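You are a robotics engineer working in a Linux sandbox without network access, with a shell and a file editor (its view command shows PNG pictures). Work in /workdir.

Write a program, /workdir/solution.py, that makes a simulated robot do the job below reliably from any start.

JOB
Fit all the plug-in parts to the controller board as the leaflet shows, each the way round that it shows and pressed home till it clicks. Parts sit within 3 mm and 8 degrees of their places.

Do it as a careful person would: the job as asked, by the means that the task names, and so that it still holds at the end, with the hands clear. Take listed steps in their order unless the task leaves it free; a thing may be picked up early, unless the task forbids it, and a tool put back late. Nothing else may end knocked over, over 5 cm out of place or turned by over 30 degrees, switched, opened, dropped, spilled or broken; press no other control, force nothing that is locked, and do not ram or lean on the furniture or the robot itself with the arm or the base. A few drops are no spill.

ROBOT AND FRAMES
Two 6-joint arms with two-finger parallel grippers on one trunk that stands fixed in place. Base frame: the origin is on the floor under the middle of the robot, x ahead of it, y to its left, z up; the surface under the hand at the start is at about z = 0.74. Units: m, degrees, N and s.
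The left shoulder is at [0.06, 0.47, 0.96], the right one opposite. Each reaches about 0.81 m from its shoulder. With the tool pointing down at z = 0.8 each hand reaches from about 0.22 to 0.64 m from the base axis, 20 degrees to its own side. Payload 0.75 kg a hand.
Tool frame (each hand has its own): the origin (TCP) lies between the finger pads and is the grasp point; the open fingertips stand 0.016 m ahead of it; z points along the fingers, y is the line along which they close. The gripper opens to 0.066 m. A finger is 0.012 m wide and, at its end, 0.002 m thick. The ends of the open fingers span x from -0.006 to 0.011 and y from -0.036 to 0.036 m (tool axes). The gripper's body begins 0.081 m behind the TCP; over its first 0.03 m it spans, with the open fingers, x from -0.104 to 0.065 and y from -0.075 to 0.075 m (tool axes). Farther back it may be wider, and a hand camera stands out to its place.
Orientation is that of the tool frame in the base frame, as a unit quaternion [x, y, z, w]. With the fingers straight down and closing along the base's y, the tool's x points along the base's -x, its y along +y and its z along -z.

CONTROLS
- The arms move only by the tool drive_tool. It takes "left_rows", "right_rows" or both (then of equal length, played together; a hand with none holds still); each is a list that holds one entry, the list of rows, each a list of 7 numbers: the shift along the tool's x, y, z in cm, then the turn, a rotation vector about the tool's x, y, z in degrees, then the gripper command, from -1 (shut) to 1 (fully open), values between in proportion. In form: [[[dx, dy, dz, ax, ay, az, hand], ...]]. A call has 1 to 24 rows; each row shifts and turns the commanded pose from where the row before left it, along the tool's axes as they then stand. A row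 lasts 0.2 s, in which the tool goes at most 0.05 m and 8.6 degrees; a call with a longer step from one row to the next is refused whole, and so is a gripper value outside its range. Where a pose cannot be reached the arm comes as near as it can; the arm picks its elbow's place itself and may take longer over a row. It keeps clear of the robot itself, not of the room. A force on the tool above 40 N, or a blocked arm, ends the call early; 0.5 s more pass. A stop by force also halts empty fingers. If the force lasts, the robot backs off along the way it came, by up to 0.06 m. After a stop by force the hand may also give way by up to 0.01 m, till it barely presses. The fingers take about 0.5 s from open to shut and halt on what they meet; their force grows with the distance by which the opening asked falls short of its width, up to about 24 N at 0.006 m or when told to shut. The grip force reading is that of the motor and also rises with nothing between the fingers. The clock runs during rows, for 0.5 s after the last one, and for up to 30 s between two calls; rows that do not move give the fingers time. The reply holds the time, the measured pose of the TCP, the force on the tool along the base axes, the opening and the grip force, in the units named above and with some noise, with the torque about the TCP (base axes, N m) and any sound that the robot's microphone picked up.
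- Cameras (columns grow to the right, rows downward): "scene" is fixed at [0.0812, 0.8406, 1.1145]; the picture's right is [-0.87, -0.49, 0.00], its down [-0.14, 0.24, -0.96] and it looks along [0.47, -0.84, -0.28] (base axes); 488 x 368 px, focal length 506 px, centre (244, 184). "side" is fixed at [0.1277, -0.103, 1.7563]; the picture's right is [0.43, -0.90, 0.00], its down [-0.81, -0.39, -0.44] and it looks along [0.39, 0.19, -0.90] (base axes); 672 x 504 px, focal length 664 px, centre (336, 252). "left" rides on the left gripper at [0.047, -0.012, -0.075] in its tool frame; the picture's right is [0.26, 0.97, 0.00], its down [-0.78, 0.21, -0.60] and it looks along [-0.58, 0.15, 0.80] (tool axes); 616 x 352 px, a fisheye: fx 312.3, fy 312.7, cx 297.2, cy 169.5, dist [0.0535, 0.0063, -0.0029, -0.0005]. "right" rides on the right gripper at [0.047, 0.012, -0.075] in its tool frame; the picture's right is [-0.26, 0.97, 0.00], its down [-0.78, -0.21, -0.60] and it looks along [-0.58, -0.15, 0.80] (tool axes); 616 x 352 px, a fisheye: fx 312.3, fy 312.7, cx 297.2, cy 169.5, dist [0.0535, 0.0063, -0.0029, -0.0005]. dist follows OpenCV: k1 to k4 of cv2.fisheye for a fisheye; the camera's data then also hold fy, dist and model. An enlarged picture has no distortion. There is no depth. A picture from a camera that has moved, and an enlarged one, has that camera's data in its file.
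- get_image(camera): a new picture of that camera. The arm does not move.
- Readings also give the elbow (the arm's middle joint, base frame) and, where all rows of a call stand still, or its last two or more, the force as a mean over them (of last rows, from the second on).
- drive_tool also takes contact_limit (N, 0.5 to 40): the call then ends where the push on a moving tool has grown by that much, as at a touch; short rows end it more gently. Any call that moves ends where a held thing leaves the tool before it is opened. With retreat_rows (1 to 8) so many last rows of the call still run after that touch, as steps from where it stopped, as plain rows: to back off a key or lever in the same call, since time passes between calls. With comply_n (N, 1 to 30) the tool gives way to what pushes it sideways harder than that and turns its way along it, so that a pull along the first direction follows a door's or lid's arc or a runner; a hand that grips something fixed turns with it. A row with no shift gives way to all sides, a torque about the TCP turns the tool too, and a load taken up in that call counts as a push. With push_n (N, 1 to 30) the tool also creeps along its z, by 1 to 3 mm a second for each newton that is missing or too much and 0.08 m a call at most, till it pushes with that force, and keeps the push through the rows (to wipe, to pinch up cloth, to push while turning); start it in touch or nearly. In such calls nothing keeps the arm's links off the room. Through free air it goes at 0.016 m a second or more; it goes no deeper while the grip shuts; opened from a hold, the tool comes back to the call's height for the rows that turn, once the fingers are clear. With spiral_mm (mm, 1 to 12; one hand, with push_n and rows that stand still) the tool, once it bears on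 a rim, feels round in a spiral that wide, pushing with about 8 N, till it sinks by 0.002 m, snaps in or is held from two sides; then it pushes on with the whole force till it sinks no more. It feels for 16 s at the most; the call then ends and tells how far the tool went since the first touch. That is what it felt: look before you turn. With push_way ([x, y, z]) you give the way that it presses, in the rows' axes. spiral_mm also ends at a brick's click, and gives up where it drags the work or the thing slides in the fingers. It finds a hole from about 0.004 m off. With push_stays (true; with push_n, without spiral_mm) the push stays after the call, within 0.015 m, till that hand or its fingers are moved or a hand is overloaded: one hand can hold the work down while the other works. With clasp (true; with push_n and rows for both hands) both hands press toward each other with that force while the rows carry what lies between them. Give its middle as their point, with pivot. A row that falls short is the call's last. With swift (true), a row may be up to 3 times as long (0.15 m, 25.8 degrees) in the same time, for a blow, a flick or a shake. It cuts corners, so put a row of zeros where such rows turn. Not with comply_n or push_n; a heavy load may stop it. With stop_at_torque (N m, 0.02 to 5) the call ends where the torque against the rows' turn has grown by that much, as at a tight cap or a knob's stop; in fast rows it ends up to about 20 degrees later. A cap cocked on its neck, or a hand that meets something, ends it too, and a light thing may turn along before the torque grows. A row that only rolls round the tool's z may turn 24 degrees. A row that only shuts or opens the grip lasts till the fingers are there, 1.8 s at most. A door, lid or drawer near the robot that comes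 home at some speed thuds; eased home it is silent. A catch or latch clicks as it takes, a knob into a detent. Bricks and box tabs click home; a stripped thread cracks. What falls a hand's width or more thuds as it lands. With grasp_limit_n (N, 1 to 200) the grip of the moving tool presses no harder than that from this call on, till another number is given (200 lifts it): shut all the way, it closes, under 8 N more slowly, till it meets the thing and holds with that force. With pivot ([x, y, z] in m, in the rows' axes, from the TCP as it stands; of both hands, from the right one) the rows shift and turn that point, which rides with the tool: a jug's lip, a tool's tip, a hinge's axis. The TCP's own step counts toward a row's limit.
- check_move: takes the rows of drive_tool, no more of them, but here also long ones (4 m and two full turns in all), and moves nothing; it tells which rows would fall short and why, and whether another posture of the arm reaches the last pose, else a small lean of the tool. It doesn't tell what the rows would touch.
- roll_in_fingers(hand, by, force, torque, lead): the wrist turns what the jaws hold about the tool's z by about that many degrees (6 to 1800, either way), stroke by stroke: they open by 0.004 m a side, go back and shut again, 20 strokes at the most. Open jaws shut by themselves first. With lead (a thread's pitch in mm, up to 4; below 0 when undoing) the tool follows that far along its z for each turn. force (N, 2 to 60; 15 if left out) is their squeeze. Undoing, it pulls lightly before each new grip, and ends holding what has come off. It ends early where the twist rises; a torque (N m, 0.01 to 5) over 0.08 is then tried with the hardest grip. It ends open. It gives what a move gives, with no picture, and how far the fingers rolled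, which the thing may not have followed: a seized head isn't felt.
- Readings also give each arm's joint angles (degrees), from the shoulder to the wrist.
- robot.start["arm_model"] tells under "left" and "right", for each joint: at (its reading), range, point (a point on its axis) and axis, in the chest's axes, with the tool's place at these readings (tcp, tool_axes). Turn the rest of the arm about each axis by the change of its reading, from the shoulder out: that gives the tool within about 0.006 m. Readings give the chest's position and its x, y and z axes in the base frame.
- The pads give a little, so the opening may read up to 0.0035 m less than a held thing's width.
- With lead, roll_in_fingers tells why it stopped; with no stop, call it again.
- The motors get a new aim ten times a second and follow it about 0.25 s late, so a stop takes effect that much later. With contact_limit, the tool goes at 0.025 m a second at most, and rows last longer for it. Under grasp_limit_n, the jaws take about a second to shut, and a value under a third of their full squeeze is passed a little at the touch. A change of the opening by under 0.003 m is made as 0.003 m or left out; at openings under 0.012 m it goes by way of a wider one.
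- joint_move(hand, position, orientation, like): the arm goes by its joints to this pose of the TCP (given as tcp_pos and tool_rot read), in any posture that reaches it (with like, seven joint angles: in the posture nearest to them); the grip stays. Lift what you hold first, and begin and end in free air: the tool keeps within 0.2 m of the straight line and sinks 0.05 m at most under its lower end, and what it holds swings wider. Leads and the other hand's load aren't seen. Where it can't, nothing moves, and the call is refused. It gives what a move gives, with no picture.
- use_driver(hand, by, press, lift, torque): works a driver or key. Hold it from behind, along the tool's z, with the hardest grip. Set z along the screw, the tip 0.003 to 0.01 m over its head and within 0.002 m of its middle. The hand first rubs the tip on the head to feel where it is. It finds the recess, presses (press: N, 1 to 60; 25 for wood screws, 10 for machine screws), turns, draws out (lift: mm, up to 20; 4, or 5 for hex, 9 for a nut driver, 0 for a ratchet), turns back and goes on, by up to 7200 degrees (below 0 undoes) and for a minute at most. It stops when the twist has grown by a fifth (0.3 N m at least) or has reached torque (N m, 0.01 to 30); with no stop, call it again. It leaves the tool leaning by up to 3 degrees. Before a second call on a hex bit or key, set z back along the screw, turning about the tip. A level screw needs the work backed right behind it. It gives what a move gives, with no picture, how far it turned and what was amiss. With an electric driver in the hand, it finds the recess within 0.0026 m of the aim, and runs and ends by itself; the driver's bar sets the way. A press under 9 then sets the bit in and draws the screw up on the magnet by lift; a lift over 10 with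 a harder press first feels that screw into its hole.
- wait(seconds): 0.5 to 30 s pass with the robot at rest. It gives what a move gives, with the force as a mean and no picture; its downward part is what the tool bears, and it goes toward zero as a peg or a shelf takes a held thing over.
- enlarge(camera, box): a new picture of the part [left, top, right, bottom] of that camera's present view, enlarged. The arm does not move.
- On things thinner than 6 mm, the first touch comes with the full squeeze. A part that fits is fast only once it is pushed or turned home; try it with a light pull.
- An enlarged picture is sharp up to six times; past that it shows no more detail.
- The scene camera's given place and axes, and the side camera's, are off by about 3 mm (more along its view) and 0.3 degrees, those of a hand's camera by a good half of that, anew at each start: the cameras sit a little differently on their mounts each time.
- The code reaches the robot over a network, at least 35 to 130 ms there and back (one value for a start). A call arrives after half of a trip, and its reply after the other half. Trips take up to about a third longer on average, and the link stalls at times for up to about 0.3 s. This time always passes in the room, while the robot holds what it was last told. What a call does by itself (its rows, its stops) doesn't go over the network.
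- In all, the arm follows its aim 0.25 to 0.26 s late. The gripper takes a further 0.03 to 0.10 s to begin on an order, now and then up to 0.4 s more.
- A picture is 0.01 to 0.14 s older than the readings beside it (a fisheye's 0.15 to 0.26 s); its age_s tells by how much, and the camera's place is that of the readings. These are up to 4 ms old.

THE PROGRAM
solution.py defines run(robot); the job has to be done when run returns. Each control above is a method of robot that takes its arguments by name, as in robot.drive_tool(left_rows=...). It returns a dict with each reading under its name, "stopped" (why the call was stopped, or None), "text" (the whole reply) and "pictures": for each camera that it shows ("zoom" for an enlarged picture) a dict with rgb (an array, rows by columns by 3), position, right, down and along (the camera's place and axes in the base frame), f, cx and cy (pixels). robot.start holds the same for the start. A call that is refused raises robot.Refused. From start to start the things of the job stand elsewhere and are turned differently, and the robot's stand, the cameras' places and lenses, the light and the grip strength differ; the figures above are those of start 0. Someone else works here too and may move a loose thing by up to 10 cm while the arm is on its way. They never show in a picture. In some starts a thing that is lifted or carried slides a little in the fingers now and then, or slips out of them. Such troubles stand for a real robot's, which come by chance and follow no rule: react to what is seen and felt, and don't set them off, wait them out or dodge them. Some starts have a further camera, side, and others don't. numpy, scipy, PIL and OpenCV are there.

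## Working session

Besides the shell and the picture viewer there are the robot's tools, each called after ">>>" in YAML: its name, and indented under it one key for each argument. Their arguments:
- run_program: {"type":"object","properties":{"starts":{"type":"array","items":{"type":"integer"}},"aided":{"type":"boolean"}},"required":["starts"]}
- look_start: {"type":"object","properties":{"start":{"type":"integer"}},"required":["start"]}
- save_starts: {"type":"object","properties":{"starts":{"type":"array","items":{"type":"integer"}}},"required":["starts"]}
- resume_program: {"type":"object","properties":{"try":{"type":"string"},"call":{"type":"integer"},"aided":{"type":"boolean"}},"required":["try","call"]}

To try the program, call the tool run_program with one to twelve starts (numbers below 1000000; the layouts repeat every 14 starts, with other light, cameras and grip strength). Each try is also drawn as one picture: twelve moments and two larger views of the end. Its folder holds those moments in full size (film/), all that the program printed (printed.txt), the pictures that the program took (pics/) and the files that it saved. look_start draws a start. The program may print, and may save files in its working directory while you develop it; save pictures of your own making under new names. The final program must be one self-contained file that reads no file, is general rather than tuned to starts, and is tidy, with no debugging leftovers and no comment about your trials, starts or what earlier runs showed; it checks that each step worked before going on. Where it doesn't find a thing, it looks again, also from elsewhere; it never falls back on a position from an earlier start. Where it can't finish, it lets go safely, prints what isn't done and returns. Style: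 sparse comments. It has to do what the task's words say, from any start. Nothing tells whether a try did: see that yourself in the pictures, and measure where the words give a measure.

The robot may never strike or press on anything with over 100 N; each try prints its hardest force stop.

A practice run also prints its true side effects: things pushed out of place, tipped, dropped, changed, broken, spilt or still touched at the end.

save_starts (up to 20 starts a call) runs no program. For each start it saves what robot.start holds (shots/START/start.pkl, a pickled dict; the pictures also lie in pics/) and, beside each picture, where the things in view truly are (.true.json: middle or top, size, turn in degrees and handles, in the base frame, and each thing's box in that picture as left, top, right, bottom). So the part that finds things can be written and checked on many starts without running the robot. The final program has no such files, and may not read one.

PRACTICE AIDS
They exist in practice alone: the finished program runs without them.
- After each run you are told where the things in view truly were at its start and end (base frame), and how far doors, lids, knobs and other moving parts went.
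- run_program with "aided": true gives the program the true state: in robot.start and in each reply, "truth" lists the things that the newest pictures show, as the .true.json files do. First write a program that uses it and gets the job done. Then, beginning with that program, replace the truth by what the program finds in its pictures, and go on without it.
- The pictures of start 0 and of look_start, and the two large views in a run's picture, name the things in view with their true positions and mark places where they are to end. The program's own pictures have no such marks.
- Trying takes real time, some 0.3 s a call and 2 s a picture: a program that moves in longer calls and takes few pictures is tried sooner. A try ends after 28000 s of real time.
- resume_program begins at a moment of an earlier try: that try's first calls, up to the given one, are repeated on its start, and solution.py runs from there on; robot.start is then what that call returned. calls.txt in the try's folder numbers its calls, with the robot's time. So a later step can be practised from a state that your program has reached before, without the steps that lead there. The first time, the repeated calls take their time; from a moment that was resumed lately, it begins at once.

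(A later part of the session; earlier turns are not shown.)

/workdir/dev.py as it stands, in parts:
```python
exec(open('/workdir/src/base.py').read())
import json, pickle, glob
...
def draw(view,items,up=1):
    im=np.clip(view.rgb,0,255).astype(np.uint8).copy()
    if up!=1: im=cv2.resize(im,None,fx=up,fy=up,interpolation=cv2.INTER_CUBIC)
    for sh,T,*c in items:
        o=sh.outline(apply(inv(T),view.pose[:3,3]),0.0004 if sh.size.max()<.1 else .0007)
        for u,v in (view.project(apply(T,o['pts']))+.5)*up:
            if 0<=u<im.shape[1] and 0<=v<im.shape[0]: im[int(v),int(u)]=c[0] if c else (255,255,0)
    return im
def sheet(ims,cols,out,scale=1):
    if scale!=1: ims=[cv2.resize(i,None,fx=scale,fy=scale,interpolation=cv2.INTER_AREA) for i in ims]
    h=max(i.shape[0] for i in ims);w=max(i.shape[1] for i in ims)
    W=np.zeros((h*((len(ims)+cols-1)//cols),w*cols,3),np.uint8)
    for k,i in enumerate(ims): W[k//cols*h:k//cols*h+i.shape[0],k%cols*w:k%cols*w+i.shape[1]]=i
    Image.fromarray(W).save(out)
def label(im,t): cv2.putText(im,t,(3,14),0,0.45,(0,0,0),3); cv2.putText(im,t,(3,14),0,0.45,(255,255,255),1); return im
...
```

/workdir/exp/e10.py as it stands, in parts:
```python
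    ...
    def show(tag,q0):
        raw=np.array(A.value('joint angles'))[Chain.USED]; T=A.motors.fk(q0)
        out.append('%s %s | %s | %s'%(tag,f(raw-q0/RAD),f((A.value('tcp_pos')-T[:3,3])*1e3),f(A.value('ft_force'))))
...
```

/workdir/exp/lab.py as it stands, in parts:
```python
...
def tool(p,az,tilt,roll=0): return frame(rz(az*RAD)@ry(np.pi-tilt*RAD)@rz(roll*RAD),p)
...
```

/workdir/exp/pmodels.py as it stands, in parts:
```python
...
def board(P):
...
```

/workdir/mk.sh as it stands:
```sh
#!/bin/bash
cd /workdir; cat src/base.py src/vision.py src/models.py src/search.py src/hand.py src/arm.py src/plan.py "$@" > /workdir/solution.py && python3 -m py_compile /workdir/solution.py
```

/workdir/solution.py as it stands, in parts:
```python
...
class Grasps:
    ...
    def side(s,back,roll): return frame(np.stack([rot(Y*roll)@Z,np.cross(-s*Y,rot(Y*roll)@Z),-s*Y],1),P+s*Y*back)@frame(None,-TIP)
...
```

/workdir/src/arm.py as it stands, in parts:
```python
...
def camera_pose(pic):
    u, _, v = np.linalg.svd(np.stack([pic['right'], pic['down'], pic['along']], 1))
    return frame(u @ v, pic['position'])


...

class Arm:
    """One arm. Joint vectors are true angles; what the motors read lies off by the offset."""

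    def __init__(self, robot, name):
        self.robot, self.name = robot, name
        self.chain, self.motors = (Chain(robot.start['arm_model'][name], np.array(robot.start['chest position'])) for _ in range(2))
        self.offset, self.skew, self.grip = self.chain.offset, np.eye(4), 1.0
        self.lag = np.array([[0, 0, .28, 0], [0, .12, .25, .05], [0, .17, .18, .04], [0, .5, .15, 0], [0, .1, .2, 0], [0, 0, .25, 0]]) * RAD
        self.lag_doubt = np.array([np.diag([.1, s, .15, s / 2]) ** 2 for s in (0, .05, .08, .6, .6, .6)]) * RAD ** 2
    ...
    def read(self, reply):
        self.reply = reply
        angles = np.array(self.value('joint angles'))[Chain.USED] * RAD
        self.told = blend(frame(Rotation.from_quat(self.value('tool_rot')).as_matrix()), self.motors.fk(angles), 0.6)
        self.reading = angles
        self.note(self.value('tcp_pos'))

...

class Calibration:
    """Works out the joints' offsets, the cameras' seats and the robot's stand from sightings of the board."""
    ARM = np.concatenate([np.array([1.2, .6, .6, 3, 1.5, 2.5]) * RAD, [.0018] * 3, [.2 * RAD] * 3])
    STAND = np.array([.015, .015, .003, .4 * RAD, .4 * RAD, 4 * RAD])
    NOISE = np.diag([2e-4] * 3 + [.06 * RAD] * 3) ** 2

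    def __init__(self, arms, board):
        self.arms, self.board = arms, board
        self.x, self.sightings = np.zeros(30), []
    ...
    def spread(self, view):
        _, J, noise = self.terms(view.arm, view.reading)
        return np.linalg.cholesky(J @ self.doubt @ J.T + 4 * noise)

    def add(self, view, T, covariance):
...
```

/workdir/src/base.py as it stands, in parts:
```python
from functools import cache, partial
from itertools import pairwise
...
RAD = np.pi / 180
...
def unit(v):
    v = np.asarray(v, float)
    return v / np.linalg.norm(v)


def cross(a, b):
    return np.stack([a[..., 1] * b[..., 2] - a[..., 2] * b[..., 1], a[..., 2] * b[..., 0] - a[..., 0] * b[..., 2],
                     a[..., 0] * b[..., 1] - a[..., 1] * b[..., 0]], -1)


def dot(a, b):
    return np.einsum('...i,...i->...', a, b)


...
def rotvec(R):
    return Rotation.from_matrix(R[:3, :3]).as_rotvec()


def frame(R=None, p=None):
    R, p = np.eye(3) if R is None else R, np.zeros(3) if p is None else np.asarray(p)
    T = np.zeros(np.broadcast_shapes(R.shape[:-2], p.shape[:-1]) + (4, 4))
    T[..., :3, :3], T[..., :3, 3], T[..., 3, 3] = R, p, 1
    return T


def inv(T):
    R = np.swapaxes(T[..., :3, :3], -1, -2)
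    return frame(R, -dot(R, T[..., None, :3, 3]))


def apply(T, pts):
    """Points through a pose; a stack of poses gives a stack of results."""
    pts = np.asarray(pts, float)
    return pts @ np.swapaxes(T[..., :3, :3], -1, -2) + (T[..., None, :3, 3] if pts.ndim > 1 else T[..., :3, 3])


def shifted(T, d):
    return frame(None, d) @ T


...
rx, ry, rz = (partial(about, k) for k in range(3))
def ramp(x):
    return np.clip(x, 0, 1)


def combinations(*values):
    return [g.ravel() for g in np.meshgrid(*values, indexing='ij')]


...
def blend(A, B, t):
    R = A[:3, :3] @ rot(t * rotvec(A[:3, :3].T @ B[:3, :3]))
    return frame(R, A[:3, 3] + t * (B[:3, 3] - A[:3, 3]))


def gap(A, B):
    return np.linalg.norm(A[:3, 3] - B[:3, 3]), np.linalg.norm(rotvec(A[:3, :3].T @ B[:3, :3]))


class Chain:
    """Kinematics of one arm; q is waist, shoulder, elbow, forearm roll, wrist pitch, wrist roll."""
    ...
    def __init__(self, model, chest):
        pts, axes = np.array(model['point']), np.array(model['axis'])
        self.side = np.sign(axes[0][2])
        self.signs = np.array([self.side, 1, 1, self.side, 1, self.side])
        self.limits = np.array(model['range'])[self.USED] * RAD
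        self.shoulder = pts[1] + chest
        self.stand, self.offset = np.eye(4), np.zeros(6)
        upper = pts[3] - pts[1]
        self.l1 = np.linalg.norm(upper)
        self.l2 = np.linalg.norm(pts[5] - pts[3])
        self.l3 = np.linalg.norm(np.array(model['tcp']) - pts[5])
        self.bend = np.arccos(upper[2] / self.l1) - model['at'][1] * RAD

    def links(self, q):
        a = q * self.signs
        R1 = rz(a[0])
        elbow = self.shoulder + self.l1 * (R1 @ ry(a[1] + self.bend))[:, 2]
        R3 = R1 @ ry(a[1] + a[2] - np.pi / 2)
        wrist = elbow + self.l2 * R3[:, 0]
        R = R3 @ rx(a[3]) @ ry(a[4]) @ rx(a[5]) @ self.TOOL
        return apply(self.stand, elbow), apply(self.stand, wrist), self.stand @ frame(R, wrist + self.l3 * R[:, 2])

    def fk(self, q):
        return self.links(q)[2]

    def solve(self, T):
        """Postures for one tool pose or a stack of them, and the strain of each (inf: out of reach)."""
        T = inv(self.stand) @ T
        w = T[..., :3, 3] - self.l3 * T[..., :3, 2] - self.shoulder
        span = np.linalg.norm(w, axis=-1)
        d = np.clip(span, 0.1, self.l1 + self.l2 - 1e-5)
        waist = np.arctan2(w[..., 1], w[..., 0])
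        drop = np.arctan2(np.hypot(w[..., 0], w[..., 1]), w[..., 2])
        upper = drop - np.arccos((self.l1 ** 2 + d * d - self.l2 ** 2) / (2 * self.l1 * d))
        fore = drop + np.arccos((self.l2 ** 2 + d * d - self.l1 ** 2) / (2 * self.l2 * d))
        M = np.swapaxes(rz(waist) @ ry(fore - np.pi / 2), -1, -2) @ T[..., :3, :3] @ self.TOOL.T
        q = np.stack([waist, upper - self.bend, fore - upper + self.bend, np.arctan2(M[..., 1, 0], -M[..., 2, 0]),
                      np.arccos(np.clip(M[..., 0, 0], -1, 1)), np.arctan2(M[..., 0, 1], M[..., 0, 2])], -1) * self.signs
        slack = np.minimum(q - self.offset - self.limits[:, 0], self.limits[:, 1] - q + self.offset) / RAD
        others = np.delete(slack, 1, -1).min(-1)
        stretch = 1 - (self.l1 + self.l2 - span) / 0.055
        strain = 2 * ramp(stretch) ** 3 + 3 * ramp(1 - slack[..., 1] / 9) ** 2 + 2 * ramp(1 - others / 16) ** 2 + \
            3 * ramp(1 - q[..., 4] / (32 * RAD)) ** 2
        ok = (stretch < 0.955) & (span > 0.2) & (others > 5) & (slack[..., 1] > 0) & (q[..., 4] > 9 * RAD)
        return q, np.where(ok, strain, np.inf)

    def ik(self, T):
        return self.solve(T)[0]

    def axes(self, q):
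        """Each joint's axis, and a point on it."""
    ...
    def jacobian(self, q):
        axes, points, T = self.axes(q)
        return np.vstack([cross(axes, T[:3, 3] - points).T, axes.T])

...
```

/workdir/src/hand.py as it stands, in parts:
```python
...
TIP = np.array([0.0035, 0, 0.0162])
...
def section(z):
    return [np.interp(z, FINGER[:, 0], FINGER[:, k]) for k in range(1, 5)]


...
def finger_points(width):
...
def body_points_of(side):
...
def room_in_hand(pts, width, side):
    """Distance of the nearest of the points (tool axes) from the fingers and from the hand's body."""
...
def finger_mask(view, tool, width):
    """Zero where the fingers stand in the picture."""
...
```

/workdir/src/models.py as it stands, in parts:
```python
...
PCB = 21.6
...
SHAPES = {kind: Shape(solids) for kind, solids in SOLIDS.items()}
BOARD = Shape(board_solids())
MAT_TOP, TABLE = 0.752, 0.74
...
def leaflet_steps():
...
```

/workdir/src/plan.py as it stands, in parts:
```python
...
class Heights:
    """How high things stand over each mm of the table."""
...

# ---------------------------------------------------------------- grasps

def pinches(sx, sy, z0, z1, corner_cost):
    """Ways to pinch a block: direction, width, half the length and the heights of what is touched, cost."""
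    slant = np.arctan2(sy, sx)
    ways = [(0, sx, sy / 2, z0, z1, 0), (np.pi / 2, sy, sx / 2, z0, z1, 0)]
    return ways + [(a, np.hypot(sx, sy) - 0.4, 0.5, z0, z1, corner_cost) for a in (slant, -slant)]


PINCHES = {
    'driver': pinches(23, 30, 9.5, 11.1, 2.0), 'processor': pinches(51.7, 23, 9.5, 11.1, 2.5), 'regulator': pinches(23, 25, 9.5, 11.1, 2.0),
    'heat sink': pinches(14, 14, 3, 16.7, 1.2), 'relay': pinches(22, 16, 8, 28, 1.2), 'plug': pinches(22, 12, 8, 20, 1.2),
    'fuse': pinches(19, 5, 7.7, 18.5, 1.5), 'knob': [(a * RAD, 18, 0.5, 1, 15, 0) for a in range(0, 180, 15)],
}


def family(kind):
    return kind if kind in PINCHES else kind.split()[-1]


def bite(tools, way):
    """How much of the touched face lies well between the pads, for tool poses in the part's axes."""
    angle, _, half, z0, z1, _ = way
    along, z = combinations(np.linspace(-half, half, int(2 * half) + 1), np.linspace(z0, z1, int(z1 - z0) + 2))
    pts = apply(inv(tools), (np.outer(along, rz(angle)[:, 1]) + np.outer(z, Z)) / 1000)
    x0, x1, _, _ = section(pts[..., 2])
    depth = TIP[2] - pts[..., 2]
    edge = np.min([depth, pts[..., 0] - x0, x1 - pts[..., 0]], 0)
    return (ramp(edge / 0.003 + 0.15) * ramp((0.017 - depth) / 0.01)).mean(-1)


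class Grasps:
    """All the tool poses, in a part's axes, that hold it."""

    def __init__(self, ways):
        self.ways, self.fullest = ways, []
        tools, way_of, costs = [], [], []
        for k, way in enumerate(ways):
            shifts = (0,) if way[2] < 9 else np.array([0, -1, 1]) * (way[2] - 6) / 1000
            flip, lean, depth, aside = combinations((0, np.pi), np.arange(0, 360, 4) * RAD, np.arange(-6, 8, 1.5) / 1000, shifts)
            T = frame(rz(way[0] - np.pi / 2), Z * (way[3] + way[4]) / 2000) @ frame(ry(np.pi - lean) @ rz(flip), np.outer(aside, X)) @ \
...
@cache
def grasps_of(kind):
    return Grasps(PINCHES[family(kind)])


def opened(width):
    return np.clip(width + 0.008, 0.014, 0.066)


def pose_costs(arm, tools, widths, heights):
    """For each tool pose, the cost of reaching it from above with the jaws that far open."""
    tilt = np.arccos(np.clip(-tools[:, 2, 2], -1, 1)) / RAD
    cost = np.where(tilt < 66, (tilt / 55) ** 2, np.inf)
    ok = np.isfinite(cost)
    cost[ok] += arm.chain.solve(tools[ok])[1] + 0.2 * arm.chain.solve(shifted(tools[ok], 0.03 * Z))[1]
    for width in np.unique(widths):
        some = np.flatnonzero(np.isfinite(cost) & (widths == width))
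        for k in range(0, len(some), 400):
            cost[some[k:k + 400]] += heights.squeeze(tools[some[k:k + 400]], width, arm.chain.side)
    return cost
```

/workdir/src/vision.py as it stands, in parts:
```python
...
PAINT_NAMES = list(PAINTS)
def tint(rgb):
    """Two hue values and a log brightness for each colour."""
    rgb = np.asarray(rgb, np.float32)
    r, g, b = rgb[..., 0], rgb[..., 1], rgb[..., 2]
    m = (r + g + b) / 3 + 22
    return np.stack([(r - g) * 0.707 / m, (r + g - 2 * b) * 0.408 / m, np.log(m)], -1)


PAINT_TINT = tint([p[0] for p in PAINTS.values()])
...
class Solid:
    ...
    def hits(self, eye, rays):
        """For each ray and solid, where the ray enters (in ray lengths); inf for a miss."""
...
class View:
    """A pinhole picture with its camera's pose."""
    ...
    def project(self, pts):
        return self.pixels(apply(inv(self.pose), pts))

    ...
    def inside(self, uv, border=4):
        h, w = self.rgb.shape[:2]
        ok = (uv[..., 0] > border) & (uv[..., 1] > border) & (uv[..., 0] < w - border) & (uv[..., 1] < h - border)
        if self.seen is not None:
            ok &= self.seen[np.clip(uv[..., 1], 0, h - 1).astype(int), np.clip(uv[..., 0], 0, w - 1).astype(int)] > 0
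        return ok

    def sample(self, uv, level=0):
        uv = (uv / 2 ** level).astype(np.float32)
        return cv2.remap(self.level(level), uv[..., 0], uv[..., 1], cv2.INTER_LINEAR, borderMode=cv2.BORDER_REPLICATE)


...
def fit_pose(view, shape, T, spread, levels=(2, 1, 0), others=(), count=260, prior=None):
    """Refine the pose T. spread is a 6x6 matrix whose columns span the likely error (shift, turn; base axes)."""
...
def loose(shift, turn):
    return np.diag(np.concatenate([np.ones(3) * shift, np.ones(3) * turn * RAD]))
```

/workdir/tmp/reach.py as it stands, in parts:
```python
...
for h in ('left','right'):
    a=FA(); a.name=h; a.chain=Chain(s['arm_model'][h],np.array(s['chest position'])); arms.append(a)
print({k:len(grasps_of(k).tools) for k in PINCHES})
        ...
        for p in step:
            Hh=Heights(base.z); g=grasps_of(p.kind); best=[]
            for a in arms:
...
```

```bash
cd /workdir && python3 - <<'E'
s=open('src/plan.py').read()
a=s.index('# ---------------------------------------------------------------- grasps'); b=s.index('@cache\ndef grasps_of')
s=s[:a]+'''# ---------------------------------------------------------------- grasps

class Pinch:
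    """One way to pinch a block (mm): by two faces, or by two opposite upright edges."""

    def __init__(self, angle, width, spots, heights, cost):
        self.axes, self.width, self.cost, self.spots = rz(angle), width / 1000, cost, np.array(spots) / 1000
        self.middle = Z * np.mean(heights) / 1000
        along, z = combinations(self.spots, np.linspace(*heights, int(np.ptp(heights)) // 2 + 2) / 1000)
        touched = np.outer(along, self.axes[:, 1]) + np.outer(z, Z)
        self.touched = (touched, touched * [-1, -1, 1])
        aside = (0,) if self.spots.max() < 0.009 else np.array([0, -1, 1]) * (self.spots.max() - 0.006)
        flip, lean, depth, aside = combinations((0, np.pi), np.arange(0, 360, 4) * RAD, np.arange(-6, 8, 1.5) / 1000, aside)
        tools = frame(rz(angle - np.pi / 2), self.middle) @ frame(ry(np.pi - lean) @ rz(flip), np.outer(aside, X)) @ \\
            frame(None, np.outer(depth, Z) - TIP)
        bite = self.bite(tools)
        self.fullest = bite.max()
        self.tools = tools[bite > 0.12 * self.fullest]

    def bite(self, tools):
        """How much of what is to be touched lies well on the pads, for tool poses in the part's axes."""
        shares = []
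        for touched in self.touched:
            pts = apply(inv(tools), touched)
            x0, x1, _, _ = section(pts[..., 2])
            depth = TIP[2] - pts[..., 2]
            edge = np.min([depth, pts[..., 0] - x0, x1 - pts[..., 0]], 0)
            shares.append((ramp(edge / 0.003 + 0.15) * ramp((0.017 - depth) / 0.01)).mean(-1))
        return np.minimum(*shares)

    def weakness(self, tools):
        off_centre = np.abs(apply(tools, TIP - 0.003 * Z) @ self.axes[:, 1])
        return self.cost + 2.5 * ramp(1 - self.bite(tools) / (0.7 * self.fullest)) ** 2 + 1.5 * ramp((off_centre - 0.002) / 0.015)


def pinches(sx, sy, heights, edge_cost):
    found = [Pinch(a, w, np.linspace(-n / 2, n / 2, int(n) // 2 + 1), heights, 0) for a, w, n in ((0, sx, sy), (np.pi / 2, sy, sx))]
    half, slant = np.hypot(sx, sy) / 2 - 0.25, np.arctan2(sy, sx)
    for skew in np.array([0, -9, 9, -18, 18]) * RAD:
        if half * abs(np.sin(skew)) < 4.2 and 12 * RAD < slant + skew < 78 * RAD:
            found += [Pinch(s * (slant + skew), 2 * half * np.cos(skew), [-s * half * np.sin(skew)], heights, edge_cost + 12 * skew ** 2)
                      for s in (1, -1)]
    return found


BLOCKS = {'driver': (23, 30, (9.5, 11.1), 2.0), 'processor': (51.7, 23, (9.5, 11.1), 2.5), 'regulator': (23, 25, (9.5, 11.1), 2.0),
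          'heat sink': (14, 14, (3, 16.7), 1.2), 'relay': (22, 16, (8, 28), 1.2), 'plug': (22, 12, (8, 20), 1.2),
          'fuse': (19, 5, (7.7, 18.5), 1.5)}


def family(kind):
    return kind if kind in BLOCKS else kind.split()[-1]


class Grasps:
    """All the tool poses, in a part's axes, that hold it."""

    def __init__(self, kind):
        self.pinches = [Pinch(a * RAD, 18, [0], (1, 15), 0) for a in range(0, 180, 15)] if kind == 'knob' else pinches(*BLOCKS[kind])
        self.tools = np.concatenate([p.tools for p in self.pinches])
        self.cost = np.concatenate([p.weakness(p.tools) for p in self.pinches])
        self.way = np.concatenate([[k] * len(p.tools) for k, p in enumerate(self.pinches)])
        self.width = np.array([p.width for p in self.pinches])[self.way]

    def pinch_of(self, tool):
        return max(self.pinches, key=lambda p: abs(tool[:3, 1] @ p.axes[:, 0]))


grasps_of = lru_cache(1)(Grasps)


'''+s[s.index('def opened'):]
open('src/plan.py','w').write(s)
s=open('src/base.py').read().replace('import cache, partial','import cache, lru_cache, partial'); open('src/base.py','w').write(s)
E
sed -i "s/^print({k:len.*/t=time.time();print({k:len(grasps_of(k).tools) for k in BLOCKS},time.time()-t)/; s/grasps_of(p.kind)/grasps_of(family(p.kind))/" tmp/reach.py; python3 tmp/reach.py
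```

```text
{'driver': 13648, 'processor': 10380, 'regulator': 13676, 'heat sink': 14768, 'relay': 17820, 'plug': 15060, 'fuse': 12912} 1.0324556827545166
0 pl:l5/44/2.5/61 pl:r2/40/2.5/63 3s
4 re:l2/52/7.4/70 pu:l2/44/3.3/63 bl:r1/52/1.8/65 he:l2/56/4.7/66 he:l2/44/2.2/62 pr:l2/48/3.6/63 pl:r7/60/4.2/66 3s
5  4s
6  5s
8  5s
9 re:l2/48/3.6/63 pu:l2/40/2.6/59 he:l2/48/2.5/62 pl:r9/60/8.6/70 pl:r7/48/2.9/64 pl:r1/52/1.8/65 4s
11 ye:l2/40/2.9/62 he:l2/40/2.1/61 re:l4/60/3.9/65 bl:l6/52/8.1/69 re:r7/56/5.1/67 3s
12 re:r3/44/3.0/62 pu:r3/36/2.5/59 he:r3/44/2.2/62 he:r3/40/1.8/57 pr:l1/44/2.7/63 pl:r1/52/1.7/65 4s
```

```bash
cd /workdir && python3 - <<'E'
s=open('src/base.py').read()
a=s.index('    def links(self, q):'); b=s.index('    def solve(self, T):')
s=s[:a]+'''    def links(self, q):
        a = np.moveaxis(q * self.signs, -1, 0)
        R1 = rz(a[0])
        elbow = self.shoulder + self.l1 * (R1 @ ry(a[1] + self.bend))[..., 2]
        R3 = R1 @ ry(a[1] + a[2] - np.pi / 2)
        wrist = elbow + self.l2 * R3[..., 0]
        R = R3 @ rx(a[3]) @ ry(a[4]) @ rx(a[5]) @ self.TOOL
        return apply(self.stand, elbow), apply(self.stand, wrist), self.stand @ frame(R, wrist + self.l3 * R[..., 2])

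    def fk(self, q):
        return self.links(q)[2]

'''+s[b:]
open('src/base.py','w').write(s)

s=open('src/arm.py').read()
a=s.index('class Arm:'); b=s.index('class Calibration:')
s=s[:a]+'''class Setback(Exception):
    """A step did not work out."""


def pointing(azimuth, tilt, roll=0.0):
    """Tool axes that point down, tilted toward the azimuth, with the camera on the low side."""
    return rz(azimuth) @ ry(np.pi - tilt) @ rz(roll)


class Arm:
    """One arm. Joint vectors are true angles; what the motors read lies off by the offset."""
    STIFFNESS = np.array([360, 270, 230, 110, 300, 20.0])

    def __init__(self, robot, name):
        self.robot, self.name = robot, name
        self.chain, self.motors = (Chain(robot.start['arm_model'][name], np.array(robot.start['chest position'])) for _ in range(2))
        self.side, self.offset, self.skew = self.chain.side, self.chain.offset, np.eye(4)
        self.grip, self.sounds, self.gain = 1.0, [], np.ones(3, np.float32)
        self.lag = np.array([[0, 0, .28, 0], [0, .12, .25, .05], [0, .17, .18, .04], [0, .5, .15, 0], [0, .1, .2, 0], [0, 0, .25, 0]]) * RAD
        self.lag_doubt = np.array([np.diag([.1, s, .15, s / 2]) ** 2 for s in (0, .05, .08, .6, .6, .6)]) * RAD ** 2
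        self.read(robot.start)
        self.aim = self.reading.copy()
        self.lens = robot.start['pictures'][name]
        self.mount = inv(self.told) @ camera_pose(self.lens)
        self.eye = self.mount[:3, 3]
        self.home = self.chain.ik(frame(pointing(-0.5 * self.side, 0.0), [0.3, 0.36 * self.side, 0.97]))

    def read(self, reply):
        self.reply = reply
        self.sounds += [reply['heard']] if reply.get('heard') else []
        self.reading = np.array(self.value('joint angles'))[Chain.USED] * RAD
        self.told = blend(frame(Rotation.from_quat(self.value('tool_rot')).as_matrix()), self.motors.fk(self.reading), 0.6)
        self.note(self.value('tcp_pos'))

    def note(self, tcp):
        self.told[:3, 3] = tcp
        fine = self.motors.ik(self.told)
        if np.abs(fine - self.reading).max() < RAD:
            self.reading = fine

    def value(self, key):
        return self.reply[self.name + '_' + key]

    @property
    def q(self):
        return self.reading + self.offset

    @property
    def pose(self):
        return self.chain.fk(self.q)

    @property
    def width(self):
        return self.value('gripper_width')

    def lag_terms(self, q, way):
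        load = self.chain.load(q)
        return np.stack([np.ones(6), load, -way, -way * np.abs(load)], 1)

    def aim_for(self, q, way):
        """Where the motors must aim for the joints to come to rest at q, having moved that way."""
        return q - self.offset - dot(self.lag, self.lag_terms(q, way))

    def learn_lag(self, way):
        terms = self.lag_terms(self.q, way)
        for j in np.flatnonzero(np.abs(way) > 0.99):
            P, f = self.lag_doubt[j], terms[j]
            gain = P @ f / (f @ P @ f + (0.15 * RAD) ** 2)
            self.lag[j] += gain * np.clip(self.reading[j] - self.aim[j] - self.lag[j] @ f, -RAD, RAD)
            self.lag_doubt[j] = P - np.outer(gain, f @ P) + np.diag([(0.03 * RAD) ** 2, 0, 0, 0])

    def play(self, aims):
        """Send the motors through these aims, a row each. False if the robot stopped on the way."""
        aims = np.clip(aims, *self.motors.limits.T)
        rows, at = [], self.motors.fk(self.aim)
        for to in self.motors.fk(aims):
            d, a = gap(at, to)
            n = int(max(d / 0.048, a / (8.4 * RAD))) + 1
            for U in [blend(at, to, (i + 1) / n) for i in range(n)]:
                step = inv(at) @ U
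                rows.append([*(step[:3, 3] * 100).tolist(), *(rotvec(step) / RAD).tolist(), self.grip])
                at = U
        self.aim = aims[-1]
        for k in range(0, len(rows), 24):
            self.read(self.robot.drive_tool(**{self.name + '_rows': [rows[k:k + 24]]}))
            if self.reply['stopped']:
                self.aim = self.reading.copy()
                return False
        return True

    def jump(self, q):
        """A move by the joints, which also ties the commanded pose to a known one."""
        aim = self.aim_for(q, np.zeros(6))
        T = self.motors.fk(aim)
        self.read(self.robot.joint_move(hand=self.name, position=T[:3, 3].tolist(), like=np.insert(aim / RAD, 2, 0).tolist(),
                                        orientation=Rotation.from_matrix(T[:3, :3]).as_quat().tolist()))
        self.aim = self.reading.copy() if self.reply['stopped'] else aim

    def follow(self, path, rest=1):
        """Go through the postures, a row each, with the aims set ahead by the joints' friction."""
        way, last, run, aims = np.zeros(6), self.q, np.zeros(6), []
        for q in path:
            step = q - last
            moves = np.abs(step) > 0.04 * RAD
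            run = np.where(moves, np.where(np.sign(step) == way, run + step, step), run)
            way, last = np.where(moves, np.sign(step), way), np.where(moves, q, last)
            aims.append(self.aim_for(q, way))
        if not self.play(aims + aims[-1:] * rest):
            raise Setback('the %s arm was stopped' % self.name)
        if rest and np.abs(self.q - path[-1]).max() < 1.2 * RAD and self.aim[1] < self.motors.limits[1, 1]:
            self.learn_lag(way * (np.abs(run) > 1.2 * RAD))

    def sweep(self, a, b):
        """Postures between a and b, spaced to suit a row."""
        poses = self.chain.fk(np.linspace(a, b, 7))
        longest = 6 * np.max([gap(A, B) for A, B in pairwise(poses)], 0)
        n = int(max(longest[0] / 0.04, longest[1] / (7.5 * RAD), np.abs(b - a).max() / (12 * RAD))) + 1
        return list(np.linspace(a, b, n + 1)[1:])

    def straight(self, A, B, step):
        d, a = gap(A, B)
        n = int(max(d / step, a / (6 * RAD))) + 1
        return [self.chain.ik(blend(A, B, (i + 1) / n)) for i in range(n)]

    def line(self, T, step=0.01, rest=1):
        path = self.straight(self.pose, T, step)
        if np.abs(np.diff([self.q] + path, axis=0)).max() > 30 * RAD:
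            raise Setback('no straight way for the %s arm' % self.name)
        self.follow(path, rest)

    def settle(self, T, within, tries=4):
        """Correct the tool's place until it is that near; gives what is left of the miss."""
        bias = np.zeros(3)
        for k in range(tries + 1):
            miss = apply(self.pose, TIP) - apply(T, TIP)
            if np.linalg.norm(miss) < within or k == tries:
                return np.linalg.norm(miss)
            bias = np.clip(bias - 0.5 * miss * (k > 0), -0.003, 0.003)
            self.follow([self.chain.ik(shifted(T, bias))])

    def bear_down(self, T, force, point):
        """Aim so that the tool, held up at T, pushes straight down on the point."""
        q = self.chain.ik(T)
        J = self.chain.jacobian(q)
        torque = J.T @ np.concatenate([-force * Z, np.cross(point - T[:3, 3], -force * Z)])
        way = np.linalg.lstsq(J, -np.eye(6)[2], rcond=None)[0]
        aim = self.aim_for(q, np.clip(4 * way / np.abs(way).max(), -1, 1)) + torque / self.STIFFNESS
        return self.play([(self.aim + aim) / 2, aim, aim])

    def ease(self):
        """Take the push off."""
        self.play(np.linspace(self.aim, self.aim_for(self.q, np.zeros(6)), 5)[1:])

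    def set_jaws(self, opening):
        self.grip = float(np.clip(opening / 0.033 - 1, -1, 1))

    def work_jaws(self, opening):
        self.set_jaws(opening)
        self.play([self.aim] * 3)

    def look(self, point, radius):
        """An enlarged picture from the hand's camera of what lies round the point."""
        c = apply(inv(self.pose @ self.skew @ self.mount), point)
        aside, lens = np.hypot(c[0], c[1]) + 1e-9, self.lens
        angle = np.arctan2(aside, c[2])
        size = np.array(lens['rgb'].shape[1::-1])
        half = int(np.clip(lens['f'] * np.arctan(radius / np.linalg.norm(c)), 52, 150))
        centre = np.array([lens['cx'], lens['cy']]) + lens['f'] * angle * (1 + lens['dist'][0] * angle ** 2) * c[:2] / aside
        centre = np.clip(centre, half, size - half).astype(int)
        pic = self.robot.enlarge(camera=self.name, box=[*(centre - half).tolist(), *(centre + half).tolist()])['pictures']['zoom']
        self.note(pic['position'] - self.told[:3, :3] @ self.eye)
        mount = inv(self.motors.fk(self.reading)) @ camera_pose(pic)
        view = View(pic['rgb'] * self.gain, pic['f'], pic['cx'] - 0.5, pic['cy'] - 0.5, self.pose @ self.skew @ mount)
        view.arm, view.reading, view.mount = self, self.reading, mount
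        return view


'''+s[b:]
open('src/arm.py','w').write(s)
E
cat > src/table.py <<'E'


# ---------------------------------------------------------------- what lies on the table

def plan_view(view, middle, reach, pitch, z):
    """The picture as if seen from above: grid points, their colours and which of them are seen."""
    steps = np.arange(-reach, reach, pitch)
    pts = np.stack(np.meshgrid(middle[0] + steps, middle[1] + steps, [z], indexing='ij'), -1)[:, :, 0]
    uv = view.project(pts)
    level = int(np.clip(np.log2(view.f * pitch / np.linalg.norm(view.pose[:3, 3] - middle)), 0, 3))
    return pts, view.sample(uv, level), view.inside(uv)


def board_guesses(view, middle):
    """Poses of the board whose colours, seen from above, match the picture best."""
    pitch, weights = 0.003, np.array([1, 1, 0.2], np.float32)
    pts, rgb, seen = plan_view(view, middle, 0.36, pitch, MAT_TOP + PCB / 1000)
    mat = PAINT_TINT[PAINT_NAMES.index('mat')]
    picture = np.where(seen[..., None], tint(rgb), mat) * weights
    x, y = combinations(*[np.arange(-46, 47) * pitch] * 2)
    depth = BOARD.hits(100 * Z, np.stack([x, y, 0 * x - 100], 1))
    model = (np.where(np.isfinite(depth.min(1))[:, None], PAINT_TINT[BOARD.paint[depth.argmin(1)]], mat) * weights).reshape(93, 93, 3)
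    found = []
    for yaw in range(0, 360, 4):
        turned = cv2.warpAffine(model, cv2.getRotationMatrix2D((46, 46), yaw, 1), (93, 93), borderMode=cv2.BORDER_REPLICATE)
        _, score, _, (j, i) = cv2.minMaxLoc(cv2.matchTemplate(picture, turned, cv2.TM_CCOEFF_NORMED))
        found.append((score, frame(rz(yaw * RAD), [*pts[i + 46, j + 46, :2], MAT_TOP])))
    best = max(found, key=lambda f: f[0])[1]
    return best, best @ frame(rz(np.pi))
E
cat > src/job.py <<'E'


# ---------------------------------------------------------------- the job

class Job:
    def __init__(self, robot):
        self.arms = [Arm(robot, 'left'), Arm(robot, 'right')]
        self.steps = leaflet_steps()
        self.cal = None
        self.heights = Heights(np.full(Heights.CELLS, 0.81, np.float32))

    def other(self, arm):
        return self.arms[arm is self.arms[0]]

    def nearer_arm(self, point):
        return min(self.arms, key=lambda arm: np.linalg.norm(point - arm.chain.shoulder))

    # -------- getting about

    def room_along(self, arm, path):
        tools, other = arm.chain.fk(np.array(path)), self.other(arm)
        pts = apply(tools, np.concatenate([finger_points(arm.width), body_points_of(arm.side), TIP + 0.02 * np.eye(3), TIP - 0.02 * np.eye(3)]))
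        apart = np.minimum(*room_in_hand(apply(inv(other.pose), pts), other.width, other.side))
        return np.minimum(self.heights.room(pts, 8), apart - 0.01)

    def travel(self, arm, goal, rest=2):
        """Through free air to a posture, by the first of several ways that has room."""
        lift = np.eye(6)[1] * RAD
        ways = [[], [arm.q - 6 * lift], [goal - 6 * lift]] + [[arm.q - k * lift, goal - k * lift] for k in (5, 10, 18)]
        ways.append([arm.q - 10 * lift, arm.home, goal - 10 * lift])
        tried = []
        for via in ways:
            path = [q for a, b in pairwise([arm.q, *via, goal]) for q in arm.sweep(a, b)]
            room = self.room_along(arm, [q for a, b in pairwise([arm.q] + path) for q in (a, (a + b) / 2)] + [goal])
            from_end = np.minimum(np.arange(len(room)), np.arange(len(room))[::-1])
            tried.append((np.min(room - np.minimum(min(room[0], room[-1]) - 0.002 + 0.003 * from_end, 0.025)), path))
            if tried[-1][0] >= 0:
                break
        arm.follow(max(tried, key=lambda t: t[0])[1], rest)

    def park(self, arm):
        if np.abs(arm.q - arm.home).max() > 8 * RAD:
            self.travel(arm, arm.home, 0)

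    def vantage(self, arm, point, distance, slope=25, turn=0):
        """Take the camera to where it sees the point from about that distance, slope and side."""
        way = point - arm.chain.shoulder
        aside, tilt, off, far = combinations(np.arange(-75, 76, 25) * RAD, np.arange(-15, 50, 10) * RAD, np.array([20, 28, 36, 44]) * RAD,
                                             distance * np.array([1, 1.15, 1.35, 1.6, 2]))
        seen_at = arm.eye * [1, 0, 1] + far[:, None] * np.stack([-np.sin(off), 0 * off, np.cos(off)], 1)
        tools = frame(pointing(np.arctan2(way[1], way[0]) + aside, tilt), point) @ frame(None, -seen_at)
        q, cost = arm.chain.solve(tools)
        cost += 4 * np.log(far / distance) + (((tilt + off) / RAD - slope) / 25) ** 2 + ((aside / RAD - turn) / 50) ** 2 + (off / RAD - 30) ** 2 / 500
        best = [i for i in np.argsort(cost)[:150] if np.isfinite(cost[i])]
        hand = np.concatenate([finger_points(0.066), body_points_of(arm.side)])
        best = [i for i, room in zip(best, self.heights.room(apply(tools[best], hand), 8)) if room > 0.012]
        if not best:
            raise Setback('no view of that spot')
        self.park(self.other(arm))
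        arm.set_jaws(0.066)
        self.travel(arm, q[best[0]])

    def look_down(self, arm, point, radius):
        view = arm.look(point, radius)
        view.seen = finger_mask(view, arm.pose, arm.width)
        return view

    # -------- the board

    def find_board(self):
        for x, y in ((0.52, 0), (0.5, 0.2), (0.5, -0.2), (0.38, 0), (0.62, 0)):
            point = np.array([x, y, MAT_TOP])
            arm = self.nearer_arm(point)
            self.vantage(arm, point, 0.36)
            view = self.look_down(arm, point, 0.2)
            T, quality, _ = max((fit_pose(view, BOARD, T, loose(0.015, 5), (3, 2, 2, 1, 1, 0), count=500) for T in board_guesses(view, point)),
                                key=lambda fit: fit[1])
            trace('board', view, [(BOARD, T)], quality)
            if quality > 0.3:
                centre = apply(T, BOARD.middle)
                self.cal = Calibration(self.arms, frame(rz(np.arctan2(T[1, 0], T[0, 0])), [*centre[:2], MAT_TOP]))
                return
        raise Setback('the board was not found')

    def sight_board(self, view, others=()):
        """Where this picture shows the board; a good sighting also improves the arm's calibration."""
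        fresh = sum(s[0] is view.arm for s in self.cal.sightings) < 4
        T, quality, covariance = fit_pose(view, BOARD, self.cal.board, 3 * self.cal.spread(view),
                                          (4, 4, 3, 3, 2, 2, 1, 1, 0) if fresh else (3, 2, 1, 1, 0), others, 600)
        trace('sight', view, [(BOARD, T)], quality)
        return self.cal.add(view, T, covariance) if quality > 0.33 else None

    def calibrate(self, arm):
        self.park(self.other(arm))
        middle = apply(self.cal.board, BOARD.middle)
        way = (middle - arm.chain.shoulder) * [1, 1, 0]
        good = 0
        for aside, tilt, roll, back in ((0, 10, 0, 11), (35, 35, -60, 9), (0, 15, -70, 9), (0, 40, 0, 10), (-35, 35, 60, 9), (0, 15, 70, 9),
                                        (-50, 20, 0, 12), (50, 20, 0, 12), (0, 25, 30, 14), (0, 25, -30, 14)):
            tools = frame(pointing(np.arctan2(way[1], way[0]) + aside * RAD, tilt * RAD, roll * RAD),
                          middle - np.outer(np.arange(8) * 0.015, unit(way))) @ frame(None, [0.03, 0, -back / 100])
            q, strain = arm.chain.solve(tools)
            self.travel(arm, q[np.argmin(strain + 0.3 * np.arange(8))])
            view = self.look_down(arm, apply(arm.pose @ arm.mount, [0, -0.015, 0.2]), 0.1)
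            good += self.sight_board(view) is not None
            if good == 6:
                return
        raise Setback('the %s camera does not see the board well' % arm.name)
E
cat > exp/devlog.py <<'E'


import pickle, time, traceback, os
np.set_printoptions(precision=2, suppress=True, linewidth=200)
LOG, OUT, NOW = [], open('out.txt', 'w', buffering=1), [0.0]
NAME = {id(BOARD): 'board', **{id(s): k for k, s in SHAPES.items()}}
f1 = lambda a: ' '.join('%.1f' % x for x in a)
def out(*a): OUT.write('%6.1f ' % NOW[0] + ' '.join('%.2f' % x if isinstance(x, (float, np.floating)) else str(x) for x in a) + '\n')
def rel(S, T): D = inv(S) @ T; return f1(np.concatenate([D[:3, 3] * 1e3, rotvec(D) / RAD]))
def dump(d):
    with open('log.pk', 'ab') as f: pickle.dump(d, f)
def trace(tag, view, items=(), *notes, **more):
    NOW.append(0); out('#%d' % (len(NOW) - 2), tag, view.arm.name, *notes)
    rgb = np.clip(view.rgb / view.arm.gain, 0, 255).astype(np.uint8)
    dump(dict(kind='pic', tag=tag, jpg=cv2.imencode('.jpg', rgb, [1, 95])[1], gain=view.arm.gain, f=view.f, c=view.centre, pose=view.pose.copy(), tool=view.arm.pose,
              width=view.arm.width, arm=view.arm.name, items=[(NAME.get(id(s)), T) for s, T in items], t=NOW[0], notes=notes, **more))
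_read = Arm.read
def _r(s, reply):
    _read(s, reply); NOW[0] = reply['time']
    if reply.get('stopped') or reply.get('heard'): out('!!', s.name, reply.get('heard'), (reply.get('stopped') or '')[:150])
Arm.read = _r
E
cat > exp/e14.py <<'E'
def run(robot):
    try:
        j=Job(robot)
        for a in j.arms: a.jump(a.home)
        j.find_board()
        for a in j.arms: j.calibrate(a)
        out('board',j.cal.board[:3,3]*1e3,np.arctan2(j.cal.board[1,0],j.cal.board[0,0])/RAD,j.cal.x[:6]*1e3)
        for ys in ((-.36,-.2,-.04),(.11,.27,.43)):
            for k,y in enumerate(ys):
                for x in (.31,.48,.65)[::1 if k%2 else -1]:
                    p=np.array([x,y,MAT_TOP]); a=j.nearer_arm(p); j.vantage(a,p,.27,15); trace('survey',j.look_down(a,p,.15),point=p,board=j.cal.board)
        dump(dict(kind='truth',things=robot.get_image(camera='side').get('truth'),start=robot.start.get('truth')))
        out('cpu',time.process_time())
    except Exception: print(traceback.format_exc()[-700:])
E
cat > mk.sh <<'E'
#!/bin/bash
cd /workdir; cat src/base.py src/vision.py src/models.py src/search.py src/hand.py src/arm.py src/plan.py src/table.py src/job.py "$@" > /workdir/solution.py && python3 -m py_compile /workdir/solution.py
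E
./mk.sh exp/devlog.py exp/e14.py
cat >> dev.py <<'E'
exec(open('/workdir/src/table.py').read())
def runs(n=None):
    R=sorted(glob.glob('/workdir/runs/*')); n=n or R[-1].split('/')[-1][:3]
    return [r for r in R if r.split('/')[-1].startswith(str(n).zfill(3))]
def rd(run):
    if not run.startswith('/'): run=glob.glob('/workdir/runs/'+run)[0]
    f=open(run+'/log.pk','rb'); L=[]
    try:
        while 1: L.append(pickle.load(f))
    except EOFError: return L
def pics(run): return [l for l in rd(run) if l['kind']=='pic']
def lview(l,gain=True):
    v=View((cv2.imdecode(l['jpg'],1)*(l['gain'] if gain else 1)) if 'jpg' in l else l['rgb'],l['f'],*l['c'],l['pose']); return v
E
cat > tmp/show.py <<'E'
exec(open('/workdir/dev.py').read())
import sys
# show.py run_glob  expr(list of indexes | tag)  [cols] [scale]
P=pics(sys.argv[1]); a=sys.argv[2]
I=[i for i,l in enumerate(P) if l['tag'] in a.split(',')] if a[0].isalpha() else list(eval('np.r_['+a+']'))
ims=[]
for i in I:
    l=P[i]; v=lview(l); ims.append(label(draw(v,[(BOARD if k=='board' else SHAPES[k],T) for k,T in l['items'] if k]),'%d %s %s'%(i,l['tag'],' '.join('%.2f'%x if isinstance(x,float) else str(x) for x in l['notes'])[:50])))
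c=int(sys.argv[3]) if len(sys.argv)>3 else min(len(ims),4)
sheet(ims,c,'/workdir/tmp/a.png',float(sys.argv[4]) if len(sys.argv)>4 else min(1,2.4/c))
E
```

```text
(no output)
```

>>> run_program:
  starts: [8]
  aided: true

```text
start 8: the program ran to its end; ended at 0 s after 1 calls; force stops 0; side effects: none; picture: runs/023_start8/film.png
truly, at the start (base frame, m): controller board middle [0.537, 0.021, 0.772], turned 133.0 degrees; red driver module middle [0.732, 0.37, 0.747], turned -10.0 degrees; heat sink middle [0.602, 0.295, 0.76], turned -85.0 degrees; green terminal plug middle [0.435, 0.315, 0.758], turned -56.0 degrees; purple driver module middle [0.705, 0.283, 0.751], turned -5.0 degrees; heat sink middle [0.603, 0.379, 0.76], turned -92.0 degrees; green terminal plug middle [0.393, 0.399, 0.746], turned -141.0 degrees; blue driver module middle [0.632, 0.245, 0.759], turned -90.0 degrees; heat sink middle [0.531, 0.247, 0.76], turned -5.0 degrees; green terminal plug middle [0.423, 0.208, 0.758], turned 124.0 degrees; yellow driver module middle [0.707, 0.218, 0.747], turned -26.0 degrees; heat sink middle [0.513, 0.215, 0.76], turned 1.0 degrees; green terminal plug middle [0.459, 0.389, 0.758], turned 169.0 degrees; teal processor module middle [0.649, -0.162, 0.759], turned -61.0 degrees; white regulator module middle [0.596, -0.227, 0.761], turned 136.0 degrees; orange relay middle [0.554, -0.157, 0.76], turned 6.0 degrees
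truly, at the end (base frame, m): controller board middle [0.537, 0.021, 0.772], turned 133.0 degrees; red driver module middle [0.732, 0.37, 0.747], turned -10.0 degrees; heat sink middle [0.602, 0.295, 0.76], turned -85.0 degrees; green terminal plug middle [0.435, 0.315, 0.758], turned -56.0 degrees; purple driver module middle [0.705, 0.283, 0.751], turned -5.0 degrees; heat sink middle [0.603, 0.379, 0.76], turned -92.0 degrees; green terminal plug middle [0.393, 0.399, 0.746], turned -141.0 degrees; blue driver module middle [0.632, 0.245, 0.759], turned -90.0 degrees; heat sink middle [0.531, 0.247, 0.76], turned -5.0 degrees; green terminal plug middle [0.423, 0.208, 0.758], turned 124.0 degrees; yellow driver module middle [0.707, 0.218, 0.747], turned -26.0 degrees; heat sink middle [0.513, 0.215, 0.76], turned 1.0 degrees; green terminal plug middle [0.459, 0.389, 0.758], turned 169.0 degrees; teal processor module middle [0.649, -0.162, 0.759], turned -61.0 degrees; white regulator module middle [0.596, -0.227, 0.761], turned 136.0 degrees; orange relay middle [0.554, -0.157, 0.76], turned 6.0 degrees
ne 822, in jump
    self.read(self.robot.joint_move(hand=self.name, position=T[:3, 3].tolist(), like=np.insert(aim / RAD, 2, 0).tolist(),
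              ~~~~~~~~~~~~~~~~~~~~~^^^^^^^^^^^^^^^^^^^^^^^^^^^^^^^^^^^^^^^^^^^^^^^^^^^^^^^^^^^^^^^^^^^^^^^^^^^^^^^^^^^^^^
                                    orientation=Rotation.from_matrix(T[:3, :3]).as_quat().tolist()))
                                    ^^^^^^^^^^^^^^^^^^^^^^^^^^^^^^^^^^^^^^^^^^^^^^^^^^^^^^^^^^^^^^^
    return self._answer()
           ~~~~~~~~~~~~^^
Refused: it found no way there; nothing moved
```

```bash
cd /workdir && R=$(ls -d runs/* | tail -1); cut -c1-200 $R/out.txt | tr '\n' ';'; python3 tmp/show.py $(basename $R) board,survey 7 .36
```

```text
Traceback (most recent call last):
  File "/workdir/tmp/show.py", line 4, in <module>
    P=pics(sys.argv[1]); a=sys.argv[2]
  File "<string>", line 54, in pics
  File "<string>", line 50, in rd
FileNotFoundError: [Errno 2] No such file or directory: '/workdir/runs/023_start8/log.pk'
```

```bash
cd /workdir && python3 - <<'E'
exec(open('dev.py').read())
np.set_printoptions(precision=2)
for k in range(14):
    s=pickle.load(open('shots/%d/start.pkl'%k,'rb')); print(k,*[(np.array(s[h+'_tcp_pos']),np.round(s[h+'_joint angles']).astype(int).tolist()) for h in ('left','right')])
class R: start=s
for h in ('left','right'): print(Arm(R,h).home/RAD)
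E
```

```text
0 (array([0.39, 0.28, 1.01]), [30, 6, 0, 93, 0, 83, 30]) (array([ 0.35, -0.07,  1.03]), [54, 29, 0, 54, 0, 98, 54])
1 (array([0.36, 0.22, 1.02]), [40, 7, 0, 89, 0, 86, 40]) (array([ 0.34, -0.09,  1.03]), [53, 23, 0, 64, 0, 94, 53])
2 (array([0.35, 0.23, 1.  ]), [40, 5, 0, 96, 0, 80, 40]) (array([ 0.28, -0.08,  1.06]), [61, 19, 0, 65, 0, 98, 60])
3 (array([0.33, 0.26, 1.08]), [38, -3, 0, 90, 0, 94, 38]) (array([ 0.28, -0.04,  1.04]), [62, 28, 0, 54, 0, 99, 62])
4 (array([0.37, 0.2 , 0.99]), [41, 11, 0, 89, 0, 81, 41]) (array([ 0.34, -0.09,  0.99]), [54, 25, 0, 68, 0, 88, 53])
5 (array([0.35, 0.23, 1.07]), [40, 3, 0, 84, 0, 94, 39]) (array([ 0.4 , -0.12,  0.97]), [46, 28, 0, 68, 0, 85, 46])
6 (array([0.36, 0.28, 1.04]), [33, 1, 0, 93, 0, 88, 33]) (array([ 0.35, -0.07,  0.99]), [55, 30, 0, 61, 0, 91, 54])
7 (array([0.33, 0.25, 1.09]), [38, -1, 0, 84, 0, 98, 38]) (array([ 0.35, -0.04,  0.96]), [56, 35, 0, 57, 0, 89, 56])
8 (array([0.36, 0.22, 1.03]), [40, 7, 0, 86, 0, 88, 40]) (array([ 0.28, -0.05,  1.04]), [62, 25, 0, 58, 0, 98, 61])
9 (array([0.34, 0.25, 1.04]), [39, 0, 0, 94, 0, 88, 39]) (array([ 0.35, -0.06,  0.96]), [55, 32, 0, 62, 0, 87, 55])
10 (array([0.44, 0.31, 0.99]), [23, 12, 0, 88, 0, 81, 23]) (array([ 0.35, -0.03,  0.96]), [57, 39, 0, 50, 0, 92, 56])
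11 (array([0.38, 0.18, 0.99]), [42, 15, 0, 83, 0, 83, 42]) (array([ 0.34, -0.1 ,  0.99]), [53, 22, 0, 72, 0, 87, 53])
12 (array([0.31, 0.17, 1.07]), [50, 8, 0, 78, 0, 96, 50]) (array([ 0.35, -0.06,  1.02]), [55, 31, 0, 51, 0, 99, 54])
13 (array([0.38, 0.24, 1.06]), [37, 7, 0, 82, 0, 92, 36]) (array([ 0.34, -0.09,  1.02]), [53, 24, 0, 66, 0, 92, 53])
[ 73.87  64.8   11.89  -0.   103.31 102.52]
[ 73.87  64.79  11.89  -0.   103.31 102.52]
```

View /workdir/shots/8/pics/000_scene.png

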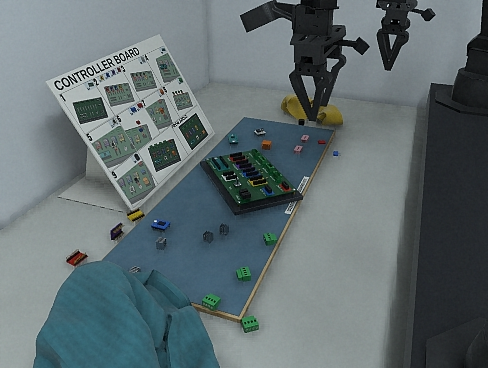

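```bash
cd /workdir && sed -i "s/self.side, self.offset, self.skew = self.chain.side,/self.side, self.offset, self.skew = np.sign(self.chain.shoulder[1]),/" src/arm.py && sed -i "s/arm.chain.side/arm.side/" src/plan.py && sed -i "s/a=FA(); a.name=h;/a=FA(); a.name=h; a.side=1 if h=='left' else -1;/" tmp/reach.py && python3 - <<'E'
s=open('/workdir/src/base.py').read()
s=s.replace("""        self.side = np.sign(axes[0][2])
        self.signs = np.array([self.side, 1, 1, self.side, 1, self.side])
""","""        mirror = np.sign(axes[0][2])
        self.signs = np.array([mirror, 1, 1, mirror, 1, mirror])
""")
open('/workdir/src/base.py','w').write(s)
E
./mk.sh exp/devlog.py exp/e14.py
```

```text
(no output)
```

>>> run_program:
  starts: [8]
  aided: true

```text
start 8: the program ran to its end; ended at 100 s after 68 calls; force stops 0; side effects: none; picture: runs/024_start8/film.png
truly, at the start (base frame, m): controller board middle [0.537, 0.021, 0.772], turned 133.0 degrees; red driver module middle [0.732, 0.37, 0.747], turned -10.0 degrees; heat sink middle [0.602, 0.295, 0.76], turned -85.0 degrees; green terminal plug middle [0.435, 0.315, 0.758], turned -56.0 degrees; purple driver module middle [0.705, 0.283, 0.751], turned -5.0 degrees; heat sink middle [0.603, 0.379, 0.76], turned -92.0 degrees; green terminal plug middle [0.393, 0.399, 0.746], turned -141.0 degrees; blue driver module middle [0.632, 0.245, 0.759], turned -90.0 degrees; heat sink middle [0.531, 0.247, 0.76], turned -5.0 degrees; green terminal plug middle [0.423, 0.208, 0.758], turned 124.0 degrees; yellow driver module middle [0.707, 0.218, 0.747], turned -26.0 degrees; heat sink middle [0.513, 0.215, 0.76], turned 1.0 degrees; green terminal plug middle [0.459, 0.389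, 0.758], turned 169.0 degrees; teal processor module middle [0.649, -0.162, 0.759], turned -61.0 degrees; white regulator module middle [0.596, -0.227, 0.761], turned 136.0 degrees; orange relay middle [0.554, -0.157, 0.76], turned 6.0 degrees
truly, at the end (base frame, m): controller board middle [0.537, 0.021, 0.772], turned 133.0 degrees; red driver module middle [0.732, 0.37, 0.747], turned -10.0 degrees; heat sink middle [0.602, 0.295, 0.76], turned -85.0 degrees; green terminal plug middle [0.435, 0.315, 0.758], turned -56.0 degrees; purple driver module middle [0.705, 0.283, 0.751], turned -5.0 degrees; heat sink middle [0.603, 0.379, 0.76], turned -92.0 degrees; green terminal plug middle [0.393, 0.399, 0.746], turned -141.0 degrees; blue driver module middle [0.632, 0.245, 0.759], turned -90.0 degrees; heat sink middle [0.531, 0.247, 0.76], turned -5.0 degrees; green terminal plug middle [0.423, 0.208, 0.758], turned 124.0 degrees; yellow driver module middle [0.707, 0.218, 0.747], turned -26.0 degrees; heat sink middle [0.513, 0.215, 0.76], turned 1.0 degrees; green terminal plug middle [0.459, 0.389, 0.758], turned 169.0 degrees; teal processor module middle [0.649, -0.162, 0.759], turned -61.0 degrees; white regulator module middle [0.596, -0.227, 0.761], turned 136.0 degrees; orange relay middle [0.554, -0.157, 0.76], turned 6.0 degrees
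```

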